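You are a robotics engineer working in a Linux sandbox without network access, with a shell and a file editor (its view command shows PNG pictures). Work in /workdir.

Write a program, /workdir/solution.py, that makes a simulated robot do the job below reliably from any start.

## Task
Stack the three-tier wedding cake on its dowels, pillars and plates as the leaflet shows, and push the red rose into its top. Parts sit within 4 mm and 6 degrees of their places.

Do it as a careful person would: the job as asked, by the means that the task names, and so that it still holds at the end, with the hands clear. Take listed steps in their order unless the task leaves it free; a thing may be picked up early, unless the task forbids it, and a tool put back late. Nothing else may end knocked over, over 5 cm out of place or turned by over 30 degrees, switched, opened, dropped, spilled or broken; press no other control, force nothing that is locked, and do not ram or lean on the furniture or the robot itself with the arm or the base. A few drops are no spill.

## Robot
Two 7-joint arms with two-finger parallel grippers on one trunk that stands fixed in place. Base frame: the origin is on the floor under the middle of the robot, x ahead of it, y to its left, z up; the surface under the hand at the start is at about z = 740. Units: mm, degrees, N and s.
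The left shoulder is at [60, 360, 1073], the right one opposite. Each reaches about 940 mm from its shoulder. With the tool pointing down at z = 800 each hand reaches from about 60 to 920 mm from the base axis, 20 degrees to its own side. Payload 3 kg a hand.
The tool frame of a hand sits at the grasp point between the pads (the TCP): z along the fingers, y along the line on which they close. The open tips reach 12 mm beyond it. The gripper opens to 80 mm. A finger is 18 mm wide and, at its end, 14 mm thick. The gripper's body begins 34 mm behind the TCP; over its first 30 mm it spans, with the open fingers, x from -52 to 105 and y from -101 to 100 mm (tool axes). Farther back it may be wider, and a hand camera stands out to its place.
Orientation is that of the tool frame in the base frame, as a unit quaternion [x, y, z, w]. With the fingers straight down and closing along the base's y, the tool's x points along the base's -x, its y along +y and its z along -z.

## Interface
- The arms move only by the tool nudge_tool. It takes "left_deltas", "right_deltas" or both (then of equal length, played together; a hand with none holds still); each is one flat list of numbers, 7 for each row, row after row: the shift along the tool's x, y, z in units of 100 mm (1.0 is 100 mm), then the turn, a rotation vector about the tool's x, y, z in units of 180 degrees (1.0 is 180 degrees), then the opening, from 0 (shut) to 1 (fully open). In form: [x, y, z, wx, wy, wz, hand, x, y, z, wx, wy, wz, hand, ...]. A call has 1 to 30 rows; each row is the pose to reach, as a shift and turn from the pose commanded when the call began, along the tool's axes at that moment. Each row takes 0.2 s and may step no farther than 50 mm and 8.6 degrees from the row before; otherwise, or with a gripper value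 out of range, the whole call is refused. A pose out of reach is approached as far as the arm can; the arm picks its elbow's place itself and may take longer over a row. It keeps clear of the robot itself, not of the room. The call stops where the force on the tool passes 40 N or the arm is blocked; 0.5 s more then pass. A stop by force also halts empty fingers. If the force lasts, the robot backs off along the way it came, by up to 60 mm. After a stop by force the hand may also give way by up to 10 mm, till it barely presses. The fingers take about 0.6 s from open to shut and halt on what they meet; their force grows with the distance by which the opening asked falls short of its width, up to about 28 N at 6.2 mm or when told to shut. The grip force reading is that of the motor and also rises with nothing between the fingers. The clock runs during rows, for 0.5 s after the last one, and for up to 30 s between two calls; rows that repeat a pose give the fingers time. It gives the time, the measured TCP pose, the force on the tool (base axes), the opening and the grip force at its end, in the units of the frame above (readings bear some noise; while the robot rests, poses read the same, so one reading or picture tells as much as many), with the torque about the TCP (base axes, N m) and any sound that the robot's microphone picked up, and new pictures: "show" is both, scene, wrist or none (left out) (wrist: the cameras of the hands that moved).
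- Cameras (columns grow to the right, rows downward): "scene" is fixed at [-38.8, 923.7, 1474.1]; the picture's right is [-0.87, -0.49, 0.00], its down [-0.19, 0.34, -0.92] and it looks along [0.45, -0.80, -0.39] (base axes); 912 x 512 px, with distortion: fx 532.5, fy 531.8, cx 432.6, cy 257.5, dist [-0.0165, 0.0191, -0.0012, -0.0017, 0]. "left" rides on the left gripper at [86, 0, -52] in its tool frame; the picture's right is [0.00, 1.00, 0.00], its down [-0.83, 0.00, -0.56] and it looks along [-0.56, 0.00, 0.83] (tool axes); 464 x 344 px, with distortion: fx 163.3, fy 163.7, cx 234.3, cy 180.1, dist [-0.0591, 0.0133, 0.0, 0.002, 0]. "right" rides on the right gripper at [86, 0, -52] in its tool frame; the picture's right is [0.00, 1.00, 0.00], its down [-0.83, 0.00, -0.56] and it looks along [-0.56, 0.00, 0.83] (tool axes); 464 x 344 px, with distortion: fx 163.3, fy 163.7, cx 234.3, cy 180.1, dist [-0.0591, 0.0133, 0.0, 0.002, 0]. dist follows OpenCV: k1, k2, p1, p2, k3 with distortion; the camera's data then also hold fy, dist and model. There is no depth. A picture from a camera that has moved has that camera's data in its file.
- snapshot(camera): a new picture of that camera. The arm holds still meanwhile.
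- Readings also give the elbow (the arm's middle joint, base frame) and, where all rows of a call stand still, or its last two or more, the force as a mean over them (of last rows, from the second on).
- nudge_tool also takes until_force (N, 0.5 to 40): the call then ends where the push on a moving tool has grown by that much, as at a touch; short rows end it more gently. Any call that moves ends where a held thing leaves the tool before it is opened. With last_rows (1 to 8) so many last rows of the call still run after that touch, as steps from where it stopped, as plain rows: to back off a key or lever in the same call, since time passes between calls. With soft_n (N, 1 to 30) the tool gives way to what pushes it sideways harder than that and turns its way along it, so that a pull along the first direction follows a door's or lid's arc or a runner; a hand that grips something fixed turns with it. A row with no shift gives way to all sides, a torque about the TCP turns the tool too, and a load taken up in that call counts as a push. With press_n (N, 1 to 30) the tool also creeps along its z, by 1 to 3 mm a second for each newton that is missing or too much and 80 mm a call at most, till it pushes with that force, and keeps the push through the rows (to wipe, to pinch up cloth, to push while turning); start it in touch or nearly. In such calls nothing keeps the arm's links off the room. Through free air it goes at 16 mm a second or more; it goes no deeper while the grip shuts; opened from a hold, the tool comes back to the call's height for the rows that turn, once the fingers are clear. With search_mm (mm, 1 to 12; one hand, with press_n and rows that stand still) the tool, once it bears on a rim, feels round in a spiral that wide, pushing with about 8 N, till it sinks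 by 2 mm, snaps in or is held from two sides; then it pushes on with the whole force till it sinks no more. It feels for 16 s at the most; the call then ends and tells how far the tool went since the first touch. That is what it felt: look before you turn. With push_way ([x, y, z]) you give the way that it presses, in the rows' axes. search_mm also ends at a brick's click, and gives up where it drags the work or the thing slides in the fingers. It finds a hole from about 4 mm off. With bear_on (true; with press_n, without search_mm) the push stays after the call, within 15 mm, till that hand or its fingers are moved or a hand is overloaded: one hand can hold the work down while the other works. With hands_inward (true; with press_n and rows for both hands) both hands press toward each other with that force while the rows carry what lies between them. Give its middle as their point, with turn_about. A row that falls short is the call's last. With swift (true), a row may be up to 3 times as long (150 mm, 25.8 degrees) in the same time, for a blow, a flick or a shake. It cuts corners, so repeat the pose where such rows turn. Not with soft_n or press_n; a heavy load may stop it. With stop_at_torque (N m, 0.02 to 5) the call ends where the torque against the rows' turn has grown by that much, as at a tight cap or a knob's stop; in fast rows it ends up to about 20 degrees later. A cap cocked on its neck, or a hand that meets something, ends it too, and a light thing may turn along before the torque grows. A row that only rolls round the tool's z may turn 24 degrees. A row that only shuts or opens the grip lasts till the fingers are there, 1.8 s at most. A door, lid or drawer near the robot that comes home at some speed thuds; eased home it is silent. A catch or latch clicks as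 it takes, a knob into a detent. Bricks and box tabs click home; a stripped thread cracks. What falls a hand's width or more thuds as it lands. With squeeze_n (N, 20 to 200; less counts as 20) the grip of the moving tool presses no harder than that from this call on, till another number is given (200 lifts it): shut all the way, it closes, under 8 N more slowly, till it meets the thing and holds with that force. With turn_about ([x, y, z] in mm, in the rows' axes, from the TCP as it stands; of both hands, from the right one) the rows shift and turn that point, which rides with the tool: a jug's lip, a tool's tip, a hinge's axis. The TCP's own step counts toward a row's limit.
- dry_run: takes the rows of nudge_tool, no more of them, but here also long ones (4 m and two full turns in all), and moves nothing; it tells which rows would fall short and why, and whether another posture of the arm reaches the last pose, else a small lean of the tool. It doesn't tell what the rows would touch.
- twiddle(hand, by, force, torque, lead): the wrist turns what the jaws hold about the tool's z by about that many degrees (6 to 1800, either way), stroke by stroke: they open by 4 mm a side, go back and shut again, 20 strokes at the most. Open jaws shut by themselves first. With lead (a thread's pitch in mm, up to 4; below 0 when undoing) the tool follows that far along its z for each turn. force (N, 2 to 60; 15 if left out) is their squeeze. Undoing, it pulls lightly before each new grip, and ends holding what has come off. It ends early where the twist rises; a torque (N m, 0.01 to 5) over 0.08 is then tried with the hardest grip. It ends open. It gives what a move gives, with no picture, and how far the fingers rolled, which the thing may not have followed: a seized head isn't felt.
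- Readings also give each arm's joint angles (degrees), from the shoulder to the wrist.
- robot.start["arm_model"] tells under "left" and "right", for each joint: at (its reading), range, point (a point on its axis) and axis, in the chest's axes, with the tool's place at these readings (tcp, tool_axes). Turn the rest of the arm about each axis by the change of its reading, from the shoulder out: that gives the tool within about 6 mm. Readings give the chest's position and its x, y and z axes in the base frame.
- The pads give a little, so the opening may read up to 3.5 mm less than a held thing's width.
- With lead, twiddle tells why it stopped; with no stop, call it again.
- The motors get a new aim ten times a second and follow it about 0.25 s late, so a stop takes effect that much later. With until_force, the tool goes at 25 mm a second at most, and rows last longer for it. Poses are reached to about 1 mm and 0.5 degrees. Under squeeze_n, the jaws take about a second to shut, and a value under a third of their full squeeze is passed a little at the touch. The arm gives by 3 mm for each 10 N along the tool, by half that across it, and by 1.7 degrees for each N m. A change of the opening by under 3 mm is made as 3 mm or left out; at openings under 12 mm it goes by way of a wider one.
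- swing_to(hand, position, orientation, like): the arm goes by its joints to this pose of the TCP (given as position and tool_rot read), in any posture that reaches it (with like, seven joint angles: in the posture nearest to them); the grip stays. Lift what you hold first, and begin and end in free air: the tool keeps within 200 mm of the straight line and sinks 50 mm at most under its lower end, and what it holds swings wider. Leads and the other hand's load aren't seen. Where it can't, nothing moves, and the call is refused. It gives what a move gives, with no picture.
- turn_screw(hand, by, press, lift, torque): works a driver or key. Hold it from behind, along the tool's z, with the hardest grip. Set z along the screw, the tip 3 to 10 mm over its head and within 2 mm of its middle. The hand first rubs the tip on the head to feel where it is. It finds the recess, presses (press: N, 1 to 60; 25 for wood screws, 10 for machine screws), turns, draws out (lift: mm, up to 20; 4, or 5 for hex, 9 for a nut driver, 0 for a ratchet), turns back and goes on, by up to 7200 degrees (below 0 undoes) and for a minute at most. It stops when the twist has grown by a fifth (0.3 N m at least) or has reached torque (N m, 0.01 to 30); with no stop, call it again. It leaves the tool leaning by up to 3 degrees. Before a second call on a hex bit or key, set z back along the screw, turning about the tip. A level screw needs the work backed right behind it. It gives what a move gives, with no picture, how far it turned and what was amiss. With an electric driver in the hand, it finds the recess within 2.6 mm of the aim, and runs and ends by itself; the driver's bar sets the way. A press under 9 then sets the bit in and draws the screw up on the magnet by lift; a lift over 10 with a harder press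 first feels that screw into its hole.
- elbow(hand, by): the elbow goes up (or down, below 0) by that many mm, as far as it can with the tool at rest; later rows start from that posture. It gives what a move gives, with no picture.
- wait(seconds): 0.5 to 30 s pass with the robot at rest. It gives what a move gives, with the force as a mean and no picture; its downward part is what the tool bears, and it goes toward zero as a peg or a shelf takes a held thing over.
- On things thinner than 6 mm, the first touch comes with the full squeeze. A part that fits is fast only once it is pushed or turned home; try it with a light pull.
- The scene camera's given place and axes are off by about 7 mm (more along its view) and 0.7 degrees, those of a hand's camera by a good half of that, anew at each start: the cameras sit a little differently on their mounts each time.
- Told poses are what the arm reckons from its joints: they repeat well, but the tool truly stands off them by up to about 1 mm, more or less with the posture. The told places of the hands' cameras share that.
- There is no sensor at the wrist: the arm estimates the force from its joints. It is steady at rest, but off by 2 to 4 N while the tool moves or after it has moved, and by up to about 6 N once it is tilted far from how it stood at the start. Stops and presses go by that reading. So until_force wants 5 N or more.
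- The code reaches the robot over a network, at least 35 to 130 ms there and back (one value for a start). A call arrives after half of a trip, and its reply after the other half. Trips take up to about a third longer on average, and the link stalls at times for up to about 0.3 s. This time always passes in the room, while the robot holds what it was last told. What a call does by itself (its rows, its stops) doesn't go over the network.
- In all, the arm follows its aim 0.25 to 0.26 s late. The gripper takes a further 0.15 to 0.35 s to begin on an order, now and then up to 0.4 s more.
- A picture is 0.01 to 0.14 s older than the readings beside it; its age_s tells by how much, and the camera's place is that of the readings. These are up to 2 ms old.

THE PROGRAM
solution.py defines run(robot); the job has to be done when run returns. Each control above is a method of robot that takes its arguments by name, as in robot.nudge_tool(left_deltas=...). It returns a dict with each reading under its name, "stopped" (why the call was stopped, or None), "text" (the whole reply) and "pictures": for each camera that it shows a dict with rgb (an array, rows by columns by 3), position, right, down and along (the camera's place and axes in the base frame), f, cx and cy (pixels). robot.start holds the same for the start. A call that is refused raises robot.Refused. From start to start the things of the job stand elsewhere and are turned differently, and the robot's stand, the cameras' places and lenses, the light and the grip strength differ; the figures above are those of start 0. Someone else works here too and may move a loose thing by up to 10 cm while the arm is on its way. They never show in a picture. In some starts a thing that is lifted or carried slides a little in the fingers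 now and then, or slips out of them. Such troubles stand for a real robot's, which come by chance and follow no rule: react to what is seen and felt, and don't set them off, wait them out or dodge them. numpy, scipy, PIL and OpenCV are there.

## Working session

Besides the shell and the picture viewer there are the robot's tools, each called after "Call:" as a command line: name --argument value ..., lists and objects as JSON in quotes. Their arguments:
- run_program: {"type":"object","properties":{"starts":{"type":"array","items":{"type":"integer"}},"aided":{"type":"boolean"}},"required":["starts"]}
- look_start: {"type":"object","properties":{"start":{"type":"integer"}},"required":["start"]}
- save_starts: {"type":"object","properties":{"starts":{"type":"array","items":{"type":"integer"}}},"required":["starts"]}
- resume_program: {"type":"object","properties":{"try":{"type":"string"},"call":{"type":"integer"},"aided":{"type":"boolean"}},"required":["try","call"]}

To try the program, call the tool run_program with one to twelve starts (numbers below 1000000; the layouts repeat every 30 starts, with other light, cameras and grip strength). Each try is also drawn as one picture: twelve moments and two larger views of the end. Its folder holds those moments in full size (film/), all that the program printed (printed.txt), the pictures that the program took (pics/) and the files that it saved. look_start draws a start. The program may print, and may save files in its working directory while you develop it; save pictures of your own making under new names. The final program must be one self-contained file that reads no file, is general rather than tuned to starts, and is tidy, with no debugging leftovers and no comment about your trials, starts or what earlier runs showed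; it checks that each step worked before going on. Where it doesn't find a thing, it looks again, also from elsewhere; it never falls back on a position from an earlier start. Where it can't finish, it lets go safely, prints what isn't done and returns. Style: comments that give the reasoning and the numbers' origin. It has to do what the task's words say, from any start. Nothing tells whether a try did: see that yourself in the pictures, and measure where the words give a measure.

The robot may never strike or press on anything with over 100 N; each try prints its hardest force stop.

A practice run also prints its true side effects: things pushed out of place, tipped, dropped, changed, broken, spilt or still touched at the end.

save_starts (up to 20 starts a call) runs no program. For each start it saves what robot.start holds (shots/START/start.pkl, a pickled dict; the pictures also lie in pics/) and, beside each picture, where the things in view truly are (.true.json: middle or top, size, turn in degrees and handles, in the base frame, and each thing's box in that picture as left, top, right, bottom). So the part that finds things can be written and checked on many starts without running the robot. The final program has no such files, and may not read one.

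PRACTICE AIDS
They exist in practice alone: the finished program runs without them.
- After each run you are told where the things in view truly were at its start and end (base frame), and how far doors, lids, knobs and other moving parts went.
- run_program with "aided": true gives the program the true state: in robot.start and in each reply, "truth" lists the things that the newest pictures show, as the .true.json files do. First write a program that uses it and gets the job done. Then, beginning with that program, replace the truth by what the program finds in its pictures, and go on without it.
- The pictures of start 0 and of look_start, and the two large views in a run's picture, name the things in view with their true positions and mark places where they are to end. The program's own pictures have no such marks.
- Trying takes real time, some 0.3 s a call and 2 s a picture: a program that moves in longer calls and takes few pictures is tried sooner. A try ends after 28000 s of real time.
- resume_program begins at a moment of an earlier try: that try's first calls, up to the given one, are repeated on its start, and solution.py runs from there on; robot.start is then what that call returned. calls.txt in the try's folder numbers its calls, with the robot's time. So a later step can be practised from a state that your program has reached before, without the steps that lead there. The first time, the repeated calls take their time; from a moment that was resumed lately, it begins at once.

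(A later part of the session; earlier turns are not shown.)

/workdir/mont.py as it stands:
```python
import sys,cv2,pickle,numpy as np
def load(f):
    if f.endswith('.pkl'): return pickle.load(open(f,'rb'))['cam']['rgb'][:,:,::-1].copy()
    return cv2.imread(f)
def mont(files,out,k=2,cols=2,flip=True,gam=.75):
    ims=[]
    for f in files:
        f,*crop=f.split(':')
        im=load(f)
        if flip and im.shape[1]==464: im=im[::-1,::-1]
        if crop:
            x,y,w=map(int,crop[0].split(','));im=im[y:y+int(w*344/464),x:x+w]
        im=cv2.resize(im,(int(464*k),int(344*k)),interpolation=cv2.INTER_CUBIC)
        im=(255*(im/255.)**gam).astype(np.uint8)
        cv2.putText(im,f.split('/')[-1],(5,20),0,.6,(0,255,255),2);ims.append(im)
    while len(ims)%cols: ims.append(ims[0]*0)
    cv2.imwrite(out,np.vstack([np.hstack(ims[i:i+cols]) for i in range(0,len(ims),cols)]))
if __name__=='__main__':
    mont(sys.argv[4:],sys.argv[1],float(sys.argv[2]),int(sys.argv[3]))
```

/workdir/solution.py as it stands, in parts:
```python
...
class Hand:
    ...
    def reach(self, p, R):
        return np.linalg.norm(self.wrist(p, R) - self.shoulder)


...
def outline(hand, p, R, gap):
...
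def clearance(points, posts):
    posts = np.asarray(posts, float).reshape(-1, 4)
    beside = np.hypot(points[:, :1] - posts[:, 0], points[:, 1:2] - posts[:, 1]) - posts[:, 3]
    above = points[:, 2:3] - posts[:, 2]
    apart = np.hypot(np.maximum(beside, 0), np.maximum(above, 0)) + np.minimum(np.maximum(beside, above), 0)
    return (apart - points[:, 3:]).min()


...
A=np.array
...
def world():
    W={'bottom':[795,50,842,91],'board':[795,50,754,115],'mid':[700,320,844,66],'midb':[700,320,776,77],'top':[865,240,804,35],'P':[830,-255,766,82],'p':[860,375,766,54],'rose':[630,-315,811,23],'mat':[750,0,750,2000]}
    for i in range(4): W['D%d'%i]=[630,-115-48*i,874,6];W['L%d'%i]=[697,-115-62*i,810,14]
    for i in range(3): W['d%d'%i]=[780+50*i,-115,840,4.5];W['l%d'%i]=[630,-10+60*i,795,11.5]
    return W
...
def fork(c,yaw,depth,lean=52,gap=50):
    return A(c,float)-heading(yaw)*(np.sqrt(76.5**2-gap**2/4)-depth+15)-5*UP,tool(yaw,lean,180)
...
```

Call:
resume_program --try "012_start3" --call 260 --aided true

```text
start 3: the program ran to its end; ended at 488 s after 75 calls; force stops 0; side effects: none; picture: runs/020_start3/film.png
truly, at the start (base frame, mm): bottom cake tier middle [795.0, 50.0, 796.0], turned -90.0 degrees; long cake dowel middle [630.0, -115.0, 814.0], turned -90.0 degrees; long cake pillar middle [697.0, -115.0, 780.0], turned -90.0 degrees; long cake dowel middle [630.0, -163.0, 814.0], turned -90.0 degrees; long cake pillar middle [697.0, -177.0, 780.0], turned -90.0 degrees; long cake dowel middle [630.0, -211.0, 814.0], turned -90.0 degrees; long cake pillar middle [697.0, -239.0, 780.0], turned -90.0 degrees; long cake dowel middle [630.0, -259.0, 814.0], turned -90.0 degrees; long cake pillar middle [697.0, -301.0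, 780.0], turned -90.0 degrees; large separator plate middle [830.0, -255.0, 765.0], turned -90.0 degrees; middle cake tier middle [700.0, 320.0, 808.0], turned -90.0 degrees; short cake dowel middle [780.0, -115.0, 797.0], turned -90.0 degrees; short cake pillar middle [630.0, 110.0, 772.0], turned -90.0 degrees; short cake dowel middle [830.0, -115.0, 797.0], turned -90.0 degrees; short cake pillar middle [630.0, 50.0, 772.0], turned -90.0 degrees; short cake dowel middle [880.0, -115.0, 797.0], turned -90.0 degrees
truly, at the end (base frame, mm): bottom cake tier middle [798.0, 48.0, 796.0], turned -91.0 degrees; long cake pillar middle [762.0, 84.0, 872.0], turned -48.0 degrees; large separator plate middle [798.0, 48.0, 906.0], turned -91.0 degrees; middle cake tier middle [791.0, 35.0, 955.0], turned -90.0 degrees; short cake dowel middle [780.0, -115.0, 797.0], turned -90.0 degrees; short cake pillar middle [630.0, 110.0, 772.0], turned -90.0 degrees; short cake pillar middle [630.0, 50.0, 772.0], turned -90.0 degrees; short cake dowel middle [880.0, -115.0, 797.0], turned -90.0 degrees; short cake pillar middle [630.0, -10.0, 772.0], turned -90.0 degrees; small separator plate middle [860.0, 375.0, 765.0], turned -90.0 degrees; top cake tier middle [865.0, 240.0, 777.0], turned -90.0 degrees; large red sugar rose middle [631.0, -314.0, 783.0], turned -90.0 degrees; wedding cake board middle [755.0, 50.0, 758.0], turned -90.0 degrees; wedding cake leaflet middle [1130.0, 376.0, 873.0], turned -77.0 degrees
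46, 23, 85, 56, 31, 79])) (array([-0.1, -0.6, -0.7]), array([ 2.8, -0.6, -2.3]), array([ 0, 63, 14, 52, 41, 76, 71]))
    T middle cake tier [797.0, 50.0, 972.0] -95.0 1 [935.0, 1009.0]
go [795.   50.  928.5] 16 None (array([ 0. ,  0.4, -0.8]), array([-0.8,  3.5, -4.1]), array([ 4, 46, 23, 86, 56, 31, 79])) (array([0.1, 0.6, 0.5]), array([-0.8, -2.5, -3. ]), array([ 0, 63, 14, 51, 41, 77, 71]))
    T middle cake tier [796.0, 49.0, 970.0] -94.0 1 [932.0, 1007.0]
go [795.   50.  928.5] 12 None (array([-0.1, -0.8,  0.3]), array([-0.5,  0.9, -3.2]), array([ 3, 46, 23, 86, 56, 31, 77])) (array([ 0. , -0.2,  0.5]), array([-0.1,  1.3, -3.3]), array([ 0, 63, 13, 51, 41, 77, 72]))
    T middle cake tier [795.0, 47.0, 968.0] -93.0 2 [929.0, 1006.0]
go [795.   50.  928.5] 9 None (array([0.2, 0.3, 0.2]), array([-0.5,  1.9, -3.3]), array([ 3, 45, 23, 87, 56, 31, 78])) (array([-0.5,  0.3, -0.3]), array([ 0.2,  0. , -2.2]), array([ 0, 62, 13, 52, 41, 76, 71]))
    T middle cake tier [794.0, 47.0, 965.0] -93.0 4 [923.0, 1007.0]
go [795.   50.  928.5] 6 None (array([-0.2, -0.5,  0.3]), array([ 0.5,  0.2, -0.9]), array([ 3, 45, 24, 88, 57, 31, 77])) (array([ 0.3, -0. ,  0.2]), array([-0.1, -0.8, -1.4]), array([ 0, 63, 13, 51, 41, 77, 71]))
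    T middle cake tier [792.0, 48.0, 958.0] -93.0 12 [903.0, 1013.0]
go [795.  50. 921.] -3 None (array([-0.1,  0.3,  0. ]), array([ 0. ,  0.8, -0.6]), array([ 2, 45, 24, 88, 57, 32, 76])) (array([0. , 0.2, 0.5]), array([ 1.7, -0.9, -0.7]), array([-1, 64, 13, 49, 41, 78, 71]))
    T middle cake tier [788.0, 44.0, 957.0] -92.0 11 [902.0, 1013.0]
go [795.  50. 921.] -25 None (array([-0.3,  0.1,  0. ]), array([-1.2,  3. , -1.1]), array([-1, 43, 24, 92, 59, 32, 73])) (array([-0. , -0.6, -0.5]), array([ 0.3, -1. , -0.4]), array([-2, 66, 13, 45, 40, 81, 71]))
    T middle cake tier [792.0, 34.0, 955.0] -90.0 10 [903.0, 1007.0]
go [ 795.   50. 1037.] -60 None (array([ 0.3,  0.1, -0.2]), array([-1. ,  1.3, -0.8]), array([-4, 29, 22, 97, 56, 40, 81])) (array([-0. ,  0. ,  0.5]), array([ 0.8, -0.3,  0.4]), array([-4, 68, 14, 28, 38, 95, 81]))
    T middle cake tier [791.0, 35.0, 955.0] -90.0 10 [902.0, 1008.0]
    T bottom cake tier [798.0, 48.0, 796.0] -91.0 0 [750.0, 842.0]
    T long cake pillar [835.0, 84.0, 872.0] -70.0 0 [842.0, 902.0]
    T large separator plate [798.0, 48.0, 906.0] -91.0 0 [891.0, 921.0]
    T middle cake tier [791.0, 35.0, 955.0] -90.0 10 [902.0, 1008.0]
    T wedding cake board [755.0, 50.0, 758.0] -90.0 0 [740.0, 776.0]
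```

```bash
cd /workdir; sed -n '7,27p' runs/020*/printed.txt | sed 's/array//g; s/[(),]//g; s/  */ /g' | cut -c1-230
```

```text
l pre p [ 700. 479.6 1020.1] F [ 1.4 -1.2 -1. ] gap 49.8 0.0 q [ -44 44 31 74 24 94 -121]
l flip p [ 699.8 479.7 1019.8] F [ 1.6 -1.1 -0.5] gap 49.8 0.0 q [-27 40 5 72 38 100 51]
r pre p [ 640.1 79.6 1020.2] F [ 0.3 3.6 -0.3] gap 50.1 0.0 q [-18 41 62 111 17 7 -66]
r flip p [ 640. 79.9 1020. ] F [ 0.6 3.1 -1.1] gap 50.1 0.0 q [ 6 27 34 106 62 20 84]
go [700. 320. 922.] -40 None [0.3 0. 0. ] [ 0.1 2.6 -1.5] [23 51 28 82 53 12 91] [-0.1 0.3 0.3] [ 2.4 -0.9 -0.5] [-23 50 6 71 39 91 49]
 T middle cake tier [700.0 320.0 808.0] -90.0 0 [772.0 844.0]
go [700. 320. 792.] -8 None [-0.7 0.7 1. ] [-0.4 3.6 0.1] [28 72 27 63 51 10 87] [-0.3 -0.2 0.2] [ 2.5 -1.6 -1.4] [-20 60 6 73 39 80 43]
go [700. 320. 772.] -8 None [-2.6 2.9 -0.2] [-4.6 8.4 3.3] [30 75 26 60 50 10 87] [-0.2 0.9 0.1] [ 1. -0.8 0.1] [-20 62 6 71 39 79 43]
go [700. 320. 772.] 0 None [0.1 0.1 0.3] [-8.5 7.4 3.8] [30 77 26 57 50 11 88] [ 0.3 -0.4 -0.2] [ 1.5 -0.7 -0.5] [-20 62 6 72 40 79 42]
 T middle cake tier [700.0 320.0 808.0] -90.0 0 [772.0 844.0]
go [700. 320. 772.] 24 None [ 3.4 -5.2 -1. ] [-5. -6.4 -0.2] [34 83 22 44 46 19 96] [ 0.9 2.5 -0.5] [ 5.2 5.8 -4. ] [-19 60 7 77 41 76 42]
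 T middle cake tier [704.0 317.0 816.0] -93.0 3 [774.0 857.0]
go [700. 320. 787.] 24 None [ 0. 0.8 -2.3] [-3.5 -2.9 -4.8] [36 80 20 47 46 17 98] [0. 0.3 0. ] [ 4.1 3.7 -3.7] [-19 58 7 78 40 77 43]
 T middle cake tier [701.0 320.0 832.0] -96.0 2 [793.0 870.0]
go [700. 320. 832.] 24 None [-0.1 -0.2 0.2] [-1.9 -1.6 -4.9] [34 72 21 56 47 15 98] [-0.6 -1.3 -0.4] [ 2.5 3.1 -4.2] [-19 52 7 81 41 78 45]
 T middle cake tier [701.0 319.0 878.0] -96.0 0 [841.0 915.0]
go [700. 320. 942.] 24 None [0. 0.7 1. ] [-1.5 -1.4 -2.7] [ 35 58 16 64 45 19 107] [-0.1 -1.1 -0.1] [ 1.4 2.1 -2.9] [-20 41 8 83 41 84 50]
 T middle cake tier [701.0 320.0 989.0] -96.0 1 [952.0 1026.0]
go [747.5 185. 944.5] 24 None [-0.6 1. 0.9] [-2.5 -0.2 -2.6] [18 49 22 80 53 22 90] [-1. -1.2 -0.8] [ 2.2 1.3 -3.4] [-10 47 11 76 43 78 60]
 T middle cake tier [748.0 185.0 991.0] -96.0 0 [954.0 1028.0]
go [795. 50. 947.] 24 None [-0.3 -0.3 0.6] [-1.7 0.9 -1.7] [ 5 45 22 85 55 31 81] [-0.6 -0.6 0. ] [ 1.8 -0.7 -2.6] [ 1 61 14 52 41 77 73]
```

```bash
cd /workdir; cat > tmp.py <<'E'
from solution import *
class Rb: start=pickle.load(open('shots/0/start.pkl','rb'))
r,l=Hand(Rb,'right'),Hand(Rb,'left');W=world()
for k in list(W):
    if k[0] in'DLP' or k.startswith('mid'):del W[k]
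W['P']=[795,50,906,82]
c=A([700,320,772.])
for h,ys in((r,(73,68,62,56,50)),(l,(-100,-105,-110,-115))):
  for y in ys:
    for d in(-8,16):
        p,R=fork(c,y,d);o=outline(h,p,R,50)
        print(y,d,{k:round(clearance(o,v)) for k,v in W.items() if clearance(o,v)<25},round(h.reach(p,R)),round(h.reach(*fork(A([795,50,930.]),y,d))))
E
python3 tmp.py; python3 mont.py v/a.png 1.3 3 runs/020_start3/Ml0.pkl runs/020_start3/Mr1.pkl runs/020_start3/Ml5.pkl && echo ok
```

```text
73 -8 {'bottom': -1, 'board': 18, 'mat': 3, 'l0': 18, 'l1': 6, 'l2': 1, 'P': 8} 681 601
73 16 {'bottom': 16, 'mat': 3, 'l0': 24, 'l1': -3, 'l2': 11} 700 615
68 -8 {'bottom': 7, 'board': 19, 'mat': 3, 'l1': 17, 'l2': 1, 'P': 16} 675 586
68 16 {'bottom': 19, 'mat': 3, 'l1': 7, 'l2': 12} 696 602
62 -8 {'bottom': 21, 'board': 21, 'mat': 2, 'l2': 1} 671 570
62 16 {'mat': 2, 'l1': 17, 'l2': 10} 693 588
56 -8 {'mat': 0, 'l2': -3} 669 558
56 16 {'mat': 0, 'l1': 22, 'l2': 9} 692 578
50 -8 {'mat': 3, 'l2': 18} 669 549
50 16 {'mat': 3, 'l1': 23, 'l2': 20} 691 570
-100 -8 {'p': 18, 'mat': 3} 654 694
-100 16 {'p': 6, 'mat': 3} 643 692
-105 -8 {'p': 6, 'mat': 3} 674 717
-105 16 {'p': 6, 'mat': 3} 661 713
-110 -8 {'p': 6, 'mat': 3} 694 740
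-110 16 {'p': 6, 'mat': 3} 680 734
-115 -8 {'p': 6, 'mat': 3} 713 763
-115 16 {'p': 6, 'mat': 3} 697 755
ok
```

View /workdir/v/a.png

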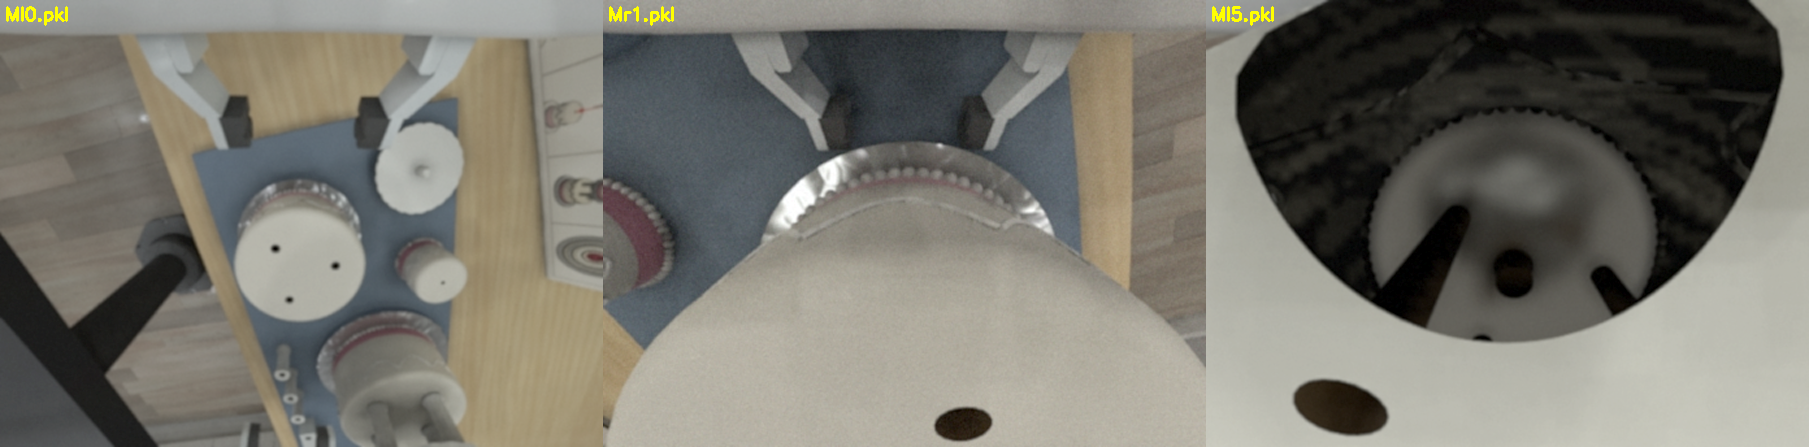

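```bash
cd /workdir; ls; ls runs; cat src/a_motion.py; cat src/dbg.py
```

```text
cal0.py
chk.py
ex1.py
ex2.py
ex3.py
ex4.py
lib0.py
meas.py
mont.py
pics
reach.py
runs
shots
solution.py
src
start0
tmp.py
tri.py
v
003_start0
004_start3
005_start3
006_start3
007_start3
008_start3
009_start3
010_start3
011_start3
012_start3
013_start3
014_start3
015_start3
016_start3
017_start3
018_start3
019_start3
020_start3
import numpy as np
import cv2
from scipy.ndimage import map_coordinates, maximum_filter
from scipy.optimize import least_squares
from scipy.spatial.transform import Rotation

UP = np.array([0.0, 0.0, 1.0])
LENS = np.array([86.0, 0.0, -52.0])


def turn(axis, degrees):
    return Rotation.from_rotvec(np.radians(degrees) * np.asarray(axis, float)).as_matrix()


def heading(degrees):
    return np.array([np.cos(np.radians(degrees)), np.sin(np.radians(degrees)), 0.0])


def bearing(v):
    return np.degrees(np.arctan2(v[1], v[0]))


def wrap(degrees, period=360.0):
    return (degrees + period / 2) % period - period / 2


def tool(yaw, lean, roll=0.0):
    return turn(UP, yaw) @ turn([0, -1, 0], lean) @ np.diag([-1.0, 1.0, -1.0]) @ turn(UP, roll)


def angle_between(a, b):
    return np.degrees(Rotation.from_matrix(a.T @ b).magnitude())


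class Hand:
    def __init__(self, robot, side):
        self.robot, self.side = robot, side
        self.sign = 1 if side == "left" else -1
        self.shoulder = np.array([60.0, 360.0 * self.sign, 1073.0])
        self.opening = 80.0
        self.mount = np.zeros(6)
        self.read(robot.start)

    def read(self, reply):
        key = self.side + "_"
        self.p = np.array(reply[key + "position"], float)
        self.R = Rotation.from_quat(reply[key + "tool_rot"]).as_matrix()
        self.gap = reply[key + "finger_gap"]
        self.squeeze = reply[key + "grasp_force"]
        self.force = np.array(reply.get(key + "mean force", reply[key + "contact_force"]), float)
        self.joints = np.array(reply[key + "joint angles"], float)

    def rows(self, poses):
        flat = []
        for p, R in poses:
            flat += [*(self.R.T @ (p - self.p) / 100), *(Rotation.from_matrix(self.R.T @ R).as_rotvec() / np.pi), self.opening / 80]
        return [float(v) for v in flat]

    def move(self, p=None, R=None, **options):
        return move({self: (self.p if p is None else p, self.R if R is None else R)}, **options)

    def shift(self, by, **options):
        return self.move(self.p + by, **options)

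    def settle(self, p, R, within=0.4, **options):
        for _ in range(4):
            stopped = self.move(p, R, **options)
            if stopped or (np.linalg.norm(self.p - p) < within and angle_between(self.R, R) < 0.3):
                break
        return stopped

    def set_opening(self, mm):
        self.opening = float(np.clip(mm, 0, 80))
        self.move(hold=3)

    def natural_yaw(self, p):
        return bearing(p - self.shoulder)

    def wrist(self, p, R):
        z = R[:, 2]
        flange = p - 207 * z
        back = self.shoulder - flange
        back -= (back @ z) * z
        return flange + 88 * back / np.linalg.norm(back)

    def reach(self, p, R):
        return np.linalg.norm(self.wrist(p, R) - self.shoulder)


def move(goals, step=40.0, hold=2, **options):
    count = 1
    for hand, (p, R) in goals.items():
        count = max(count, int(np.ceil(max(np.linalg.norm(p - hand.p) / step, angle_between(hand.R, R) / 7.0))))
    shares = list(np.arange(1, count + 1) / count) + [1.0] * hold
    paths = {}
    for hand, (p, R) in goals.items():
        spin = Rotation.from_matrix(hand.R.T @ R).as_rotvec()
        paths[hand] = [(hand.p + s * (p - hand.p), hand.R @ Rotation.from_rotvec(s * spin).as_matrix()) for s in shares]
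    for first in range(0, len(shares), 30):
        rows = {hand.side + "_deltas": hand.rows(path[first:first + 30]) for hand, path in paths.items()}
        reply = hand.robot.nudge_tool(**rows, **options)
        for hand in goals:
            hand.read(reply)
        if reply["stopped"]:
            return reply["stopped"]
        for hand, path in paths.items():
            p, R = path[:first + 30][-1]
            if np.linalg.norm(hand.p - p) > 9 or angle_between(hand.R, R) > 1.6 and first + 30 < len(shares):
                return "fell short"
    return None


def block(x, y, z):
    axes = [np.linspace(a, b, 2 + int(abs(b - a) / 12)) for a, b in (x, y, z)]
    grid = np.stack(np.meshgrid(*axes, indexing="ij"), -1).reshape(-1, 3)
    return grid[((grid == grid.min(0)) | (grid == grid.max(0))).any(1)]


HAND_BODY = np.vstack([block((-20, 20), (-101, 101), (-82, -34)), block((-52, 52), (-52, 52), (-160, -46))[::2],
                       block((-10, 12), (-30, 30), (-25, 0)) @ turn([0, 1, 0], -34).T + LENS])
HAND_BODY = HAND_BODY[(HAND_BODY[:, 0] < 25) | (HAND_BODY[:, 0] > 60) | (HAND_BODY[:, 2] < -85)]


def outline(hand, p, R, gap):
    fingers = [block((-9, 9), sorted((s * (gap / 2 + a), s * (gap / 2 + b))), z)
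               for s in (-1, 1) for a, b, z in ((0, 14, (-8, 12)), (8, 24, (-18, -8)), (14, 36, (-34, -18)))]
    points = np.vstack(fingers + [HAND_BODY]) @ R.T + p
    wrist = hand.wrist(p, R)
    side = np.cross(R[:, 2], wrist - p)
    side /= np.linalg.norm(side)
    balls = [wrist + d * side for d in (-50, 0, 50)] + [wrist + (hand.shoulder + 250 * UP - wrist) * s for s in (0.1, 0.2, 0.3)]
    return np.vstack([np.c_[points, np.zeros(len(points))], np.c_[balls, np.full(6, 65.0)]])


def clearance(points, posts):
    posts = np.asarray(posts, float).reshape(-1, 4)
    beside = np.hypot(points[:, :1] - posts[:, 0], points[:, 1:2] - posts[:, 1]) - posts[:, 3]
    above = points[:, 2:3] - posts[:, 2]
    apart = np.hypot(np.maximum(beside, 0), np.maximum(above, 0)) + np.minimum(np.maximum(beside, above), 0)
    return (apart - points[:, 3:]).min()


def best_yaw(hand, p, lean, gap, posts, yaws=None, high=60):
    best = (-1e9, 0.0)
    natural = hand.natural_yaw(p)
    for yaw in natural + np.arange(-60, 61, 7.5) if yaws is None else yaws:
        R = tool(yaw, lean)
        spare = 712 - max(hand.reach(p, R), hand.reach(p + high * UP, R))
        if spare < 0:
            continue
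        score = min(clearance(outline(hand, p, R, gap), posts), 14) + 0.2 * min(spare, 20) - 4 - 0.04 * abs(wrap(yaw - natural))
        best = max(best, (score, yaw))
    return best

import pickle,time
np.set_printoptions(suppress=True,precision=1,linewidth=220)
def snap(hand,name,**extra):
    o=hand.robot.snapshot(camera=hand.side)
    pickle.dump(dict(cam=o['pictures'][hand.side],o={hand.side+'_position':hand.p,'R':hand.R,'gap':hand.gap,'truth':o.get('truth'),'side':hand.side,**extra}),open(name+'.pkl','wb'))
    return o
def say(h,*a): print(h.side[0],*a,'p',h.p,'F',h.force,'gap',h.gap,h.squeeze,'q',h.joints.round().astype(int))
def near(o,name,p,r=60):
    for t in o.get('truth') or []:
        if name in t['name'] and np.linalg.norm(np.array(t['centre'])[:2]-p[:2])<r: print('    T',t['name'],t['centre'],t['yaw'],t['tilt'],t['foot_top_z'])
```

```bash
cd /workdir; cat ex2.py; cat ex3.py
```

```text
A=np.array
C=A([795.,50,842])
def world():
    W={'bottom':[795,50,842,91],'board':[795,50,754,115],'mid':[700,320,844,66],'midb':[700,320,776,77],'top':[865,240,804,35],'P':[830,-255,766,82],'p':[860,375,766,54],'rose':[630,-315,811,23],'mat':[750,0,750,2000]}
    for i in range(4): W['D%d'%i]=[630,-115-48*i,874,6];W['L%d'%i]=[697,-115-62*i,810,14]
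    for i in range(3): W['d%d'%i]=[780+50*i,-115,840,4.5];W['l%d'%i]=[630,-10+60*i,795,11.5]
    return W
def plan(hands,W,key,pick,place,gap,skip=(),leans=(30,25,35,20),dyaw=None):
    posts=[v for k,v in W.items() if k!=key];posts2=[v for k,v in W.items() if k!=key and k not in skip];best=(-1e9,)
    for h in hands:
        for i,lean in enumerate(leans):
            if dyaw is None:
                a=best_yaw(h,pick,lean,gap+14,posts);b=best_yaw(h,place,lean,gap+8,posts2)
            else:
                a,b=max((((best_yaw(h,pick,lean,gap+14,posts,[y]),best_yaw(h,place,lean,gap+8,posts2,[y+d]))) for y in np.arange(-75,76,7.5) for d in dyaw),key=lambda t:min(t[0][0],t[1][0]))
            s=min(a[0],b[0])+.2*max(a[0],b[0])-.5*i-4*(pick[1]*h.sign<-50)
            if s>best[0]: best=(s,h,lean,a[1],b[1],a[0],b[0])
    print(key,best[1].side,np.round(best[2:],1));return best[1:5]
def jobs(hands,W,level):
    n,ring,top,a0,D,P=(4,52,842,45,'D','L') if level==0 else (3,34,978,0,'d','l')
    holes=sorted([A([795,50,top])+ring*heading(a0+360/n*i) for i in range(n)],key=lambda p:-p[0]+.1*p[1])
    dl,dr,dp,pl,pr=(120,6,43,60,14) if level==0 else (86,4.5,28,45,11.5)
    for i,hp in enumerate(holes):
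        k=D+str(i);pick=A(W[k][:3],float)-7*UP
        yield ('dowel',k,hp,pick,hp+(dp-7)*UP,dl-7,hp[2],2*dr)+plan(hands,W,k,pick,hp+(dp-7)*UP,2*dr);W[k]=[*hp[:2],top+dp,dr]
    for i,hp in enumerate(holes):
        k=P+str(i);pick=A(W[k][:3],float)-12*UP
        yield ('pillar',k,hp,pick,hp+(pl-12)*UP,pl-12,top+dp,2*pr)+plan(hands,W,k,pick,hp+(pl-12)*UP,2*pr);W[k]=[*hp[:2],top+pl,pr]
def park(h):
    if h.p[2]<1040:h.move(A([h.p[0]-20,h.p[1],1050]))
    h.move(A([480,400*h.sign,max(1080,h.p[2])]),tool(0,15))
def probe(h,dz):
    z=h.p[2];h.shift(-dz*UP,step=2);return h.p[2]-(z-dz)
def observe(o,t,yaw,name,up=95,dist=235,lean=30):
    y=yaw-75*o.sign;R=tool(y,lean);o.move(t-dist*heading(y)+up*UP-R@LENS,R);say(o,'obs');return snap(o,name)
def insert(h,hover,R,entry,name):
    for dx,dy in[(0,0)]+[(1.8*np.cos(a),1.8*np.sin(a)) for a in np.radians([0,180,60,240,120,300])]:
        h.settle(hover+[dx,dy,0]-(entry-2)*UP,R);lag=probe(h,6.5);say(h,'probe',dx,dy,round(lag,1))
        if lag<1.5: return True
        h.shift((7)*UP)
def level(robot,hands,W,lv,pics=True):
    for kind,k,hp,pick,place,below,entry,w,h,lean,y0,y1 in jobs(hands,W,lv):
        o=hands[1-hands.index(h)];safe=max(v[2] for v in W.values())+below+20
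        (park(o) if abs(o.p[1])<390 else 0);R=tool(y0,lean);h.opening=w+14;h.move(A([*h.p[:2],max(h.p[2],safe-below+40)]));h.move(A([*pick[:2],h.p[2]]),R);h.settle(pick+60*UP,R);near(snap(h,k+'a'),kind,pick,110 if k[1]=='0' else 25);s=h.settle(pick,R,step=15);say(h,'pick',s);h.set_opening(0);snap(h,k+'b');s=h.shift(30*UP,step=10);s=s or h.move(A([*h.p[:2],safe]));say(h,'lifted',s)
        R=tool(y1,lean);hover=A([*hp[:2],entry+below+10]);s=h.move(A([*hp[:2],safe]),R);h.settle(hover,R);say(h,'hover',s,hover)
        near(snap(h,k+'c'),kind,hp,25);observe(o,A([*hp[:2],entry]),y1,k+'o');park(o)
        if h.gap<3: print('LOST');return
        if not insert(h,hover,R,10,k): print('MISSED');return
        s=h.shift(UP*(place[2]+1.5-h.p[2]),step=5,until_force=6);say(h,'down',s);h.set_opening(w+8);h.shift(50*UP,step=15);near(snap(h,k+'e'),kind,hp,25)
def run0(robot):
    hands=[Hand(robot,'right'),Hand(robot,'left')];W=world();park(hands[1]);level(robot,hands,W,0)
if __name__=='__main__' and 0:
    pass
def fresh(robot):
    robot.start=dict(robot.start)
    for s in('left','right'):
        if s+'_position' not in robot.start: pass
    o=robot.wait(seconds=.5);robot.start.update(o)
    hands=[Hand(robot,'right'),Hand(robot,'left')]
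    for h in hands:h.opening=h.gap
    return hands
def plate(robot,h,o,src,top,y0,y1,lean,k):
    R=tool(y0,lean);h.opening=30;h.move(A([*h.p[:2],top+100]));h.move(A([*src,h.p[2]]),R);h.settle(A([*src,840.]),R);snap(h,k+'a');h.settle(A([*src,783.]),R,step=15);say(h,'pick');h.set_opening(0);snap(h,k+'b');h.shift(10*UP,step=5);h.move(A([*src,top+70]));say(h,'lift')
    R=tool(y1,lean);hover=A([795,50,top+33+12.]);h.move(hover+25*UP,R);h.settle(hover,R);near(snap(h,k+'c'),'plate',C,30)
    t=A([795,50,top+18.])
    ok=insert(h,hover,R,12,k)
    if not ok:return
    s=h.shift(UP*(top+22-h.p[2]),step=2,until_force=6);say(h,'down',s);h.set_opening(26);h.shift(60*UP,step=15);near(snap(h,k+'e'),'plate',C,30);return True
def fork(c,yaw,depth,lean=52,gap=50):
    return A(c,float)-heading(yaw)*(np.sqrt(76.5**2-gap**2/4)-depth+15)-5*UP,tool(yaw,lean,180)
def midtier(robot,hands):
    r,l=hands
    Y={l:-102,r:73};c=A([700,320,772.])
    def go(c,depth,name='x',pic=True,**k):
        s=move({h:fork(c,Y[h],depth) for h in hands},**k)
        print('go',c,depth,s,*[(h.p-fork(c,Y[h],depth)[0],h.force,h.joints.round().astype(int)) for h in hands])
        if pic:near(snap(l,name),'middle',c)
        assert not s
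    l.opening=r.opening=50
    for h,p in((l,[700,480,1020.]),(r,[640,80,1020.])):
        h.move(A(p),tool(Y[h]*.6,30));h.move(A(p),tool(Y[h],52));say(h,'pre')
        h.move(R=tool(Y[h],52,-90*h.sign),hold=0);h.move(R=tool(Y[h],52,180));say(h,'flip')
    go(c+150*UP,-40,'Ml0');snap(r,'Mr0');go(c+20*UP,-8,pic=False,step=25);go(c,-8,pic=False,step=6);go(c,0,'Ml1',step=5);snap(r,'Mr1')
    go(c,24,'Ml2',step=3);go(c+15*UP,24,'Ml3',step=4);go(c+60*UP,24,step=10);go(c+170*UP,24,'Ml4',step=15);d=A([795,50,907.])
    go((c+d)/2+105*UP,24,step=15);go(d+40*UP,24,step=15);go(d+22*UP,24,'Ml5',step=5);snap(r,'Mr5')
    for k in(20,16,12,9,6):go(d+21.5*UP,k,step=2)
    go(d+14*UP,-3,step=2);go(d+14*UP,-25,step=8)
    go(d+130*UP,-60,'Ml9');near(snap(r,'Mr9'),'',d)
def run(robot):
    r,l=hands=fresh(robot)
    if not plate(robot,r,l,(830,-255),902,7.5,7.5,30,'P'):return
    midtier(robot,hands)
```

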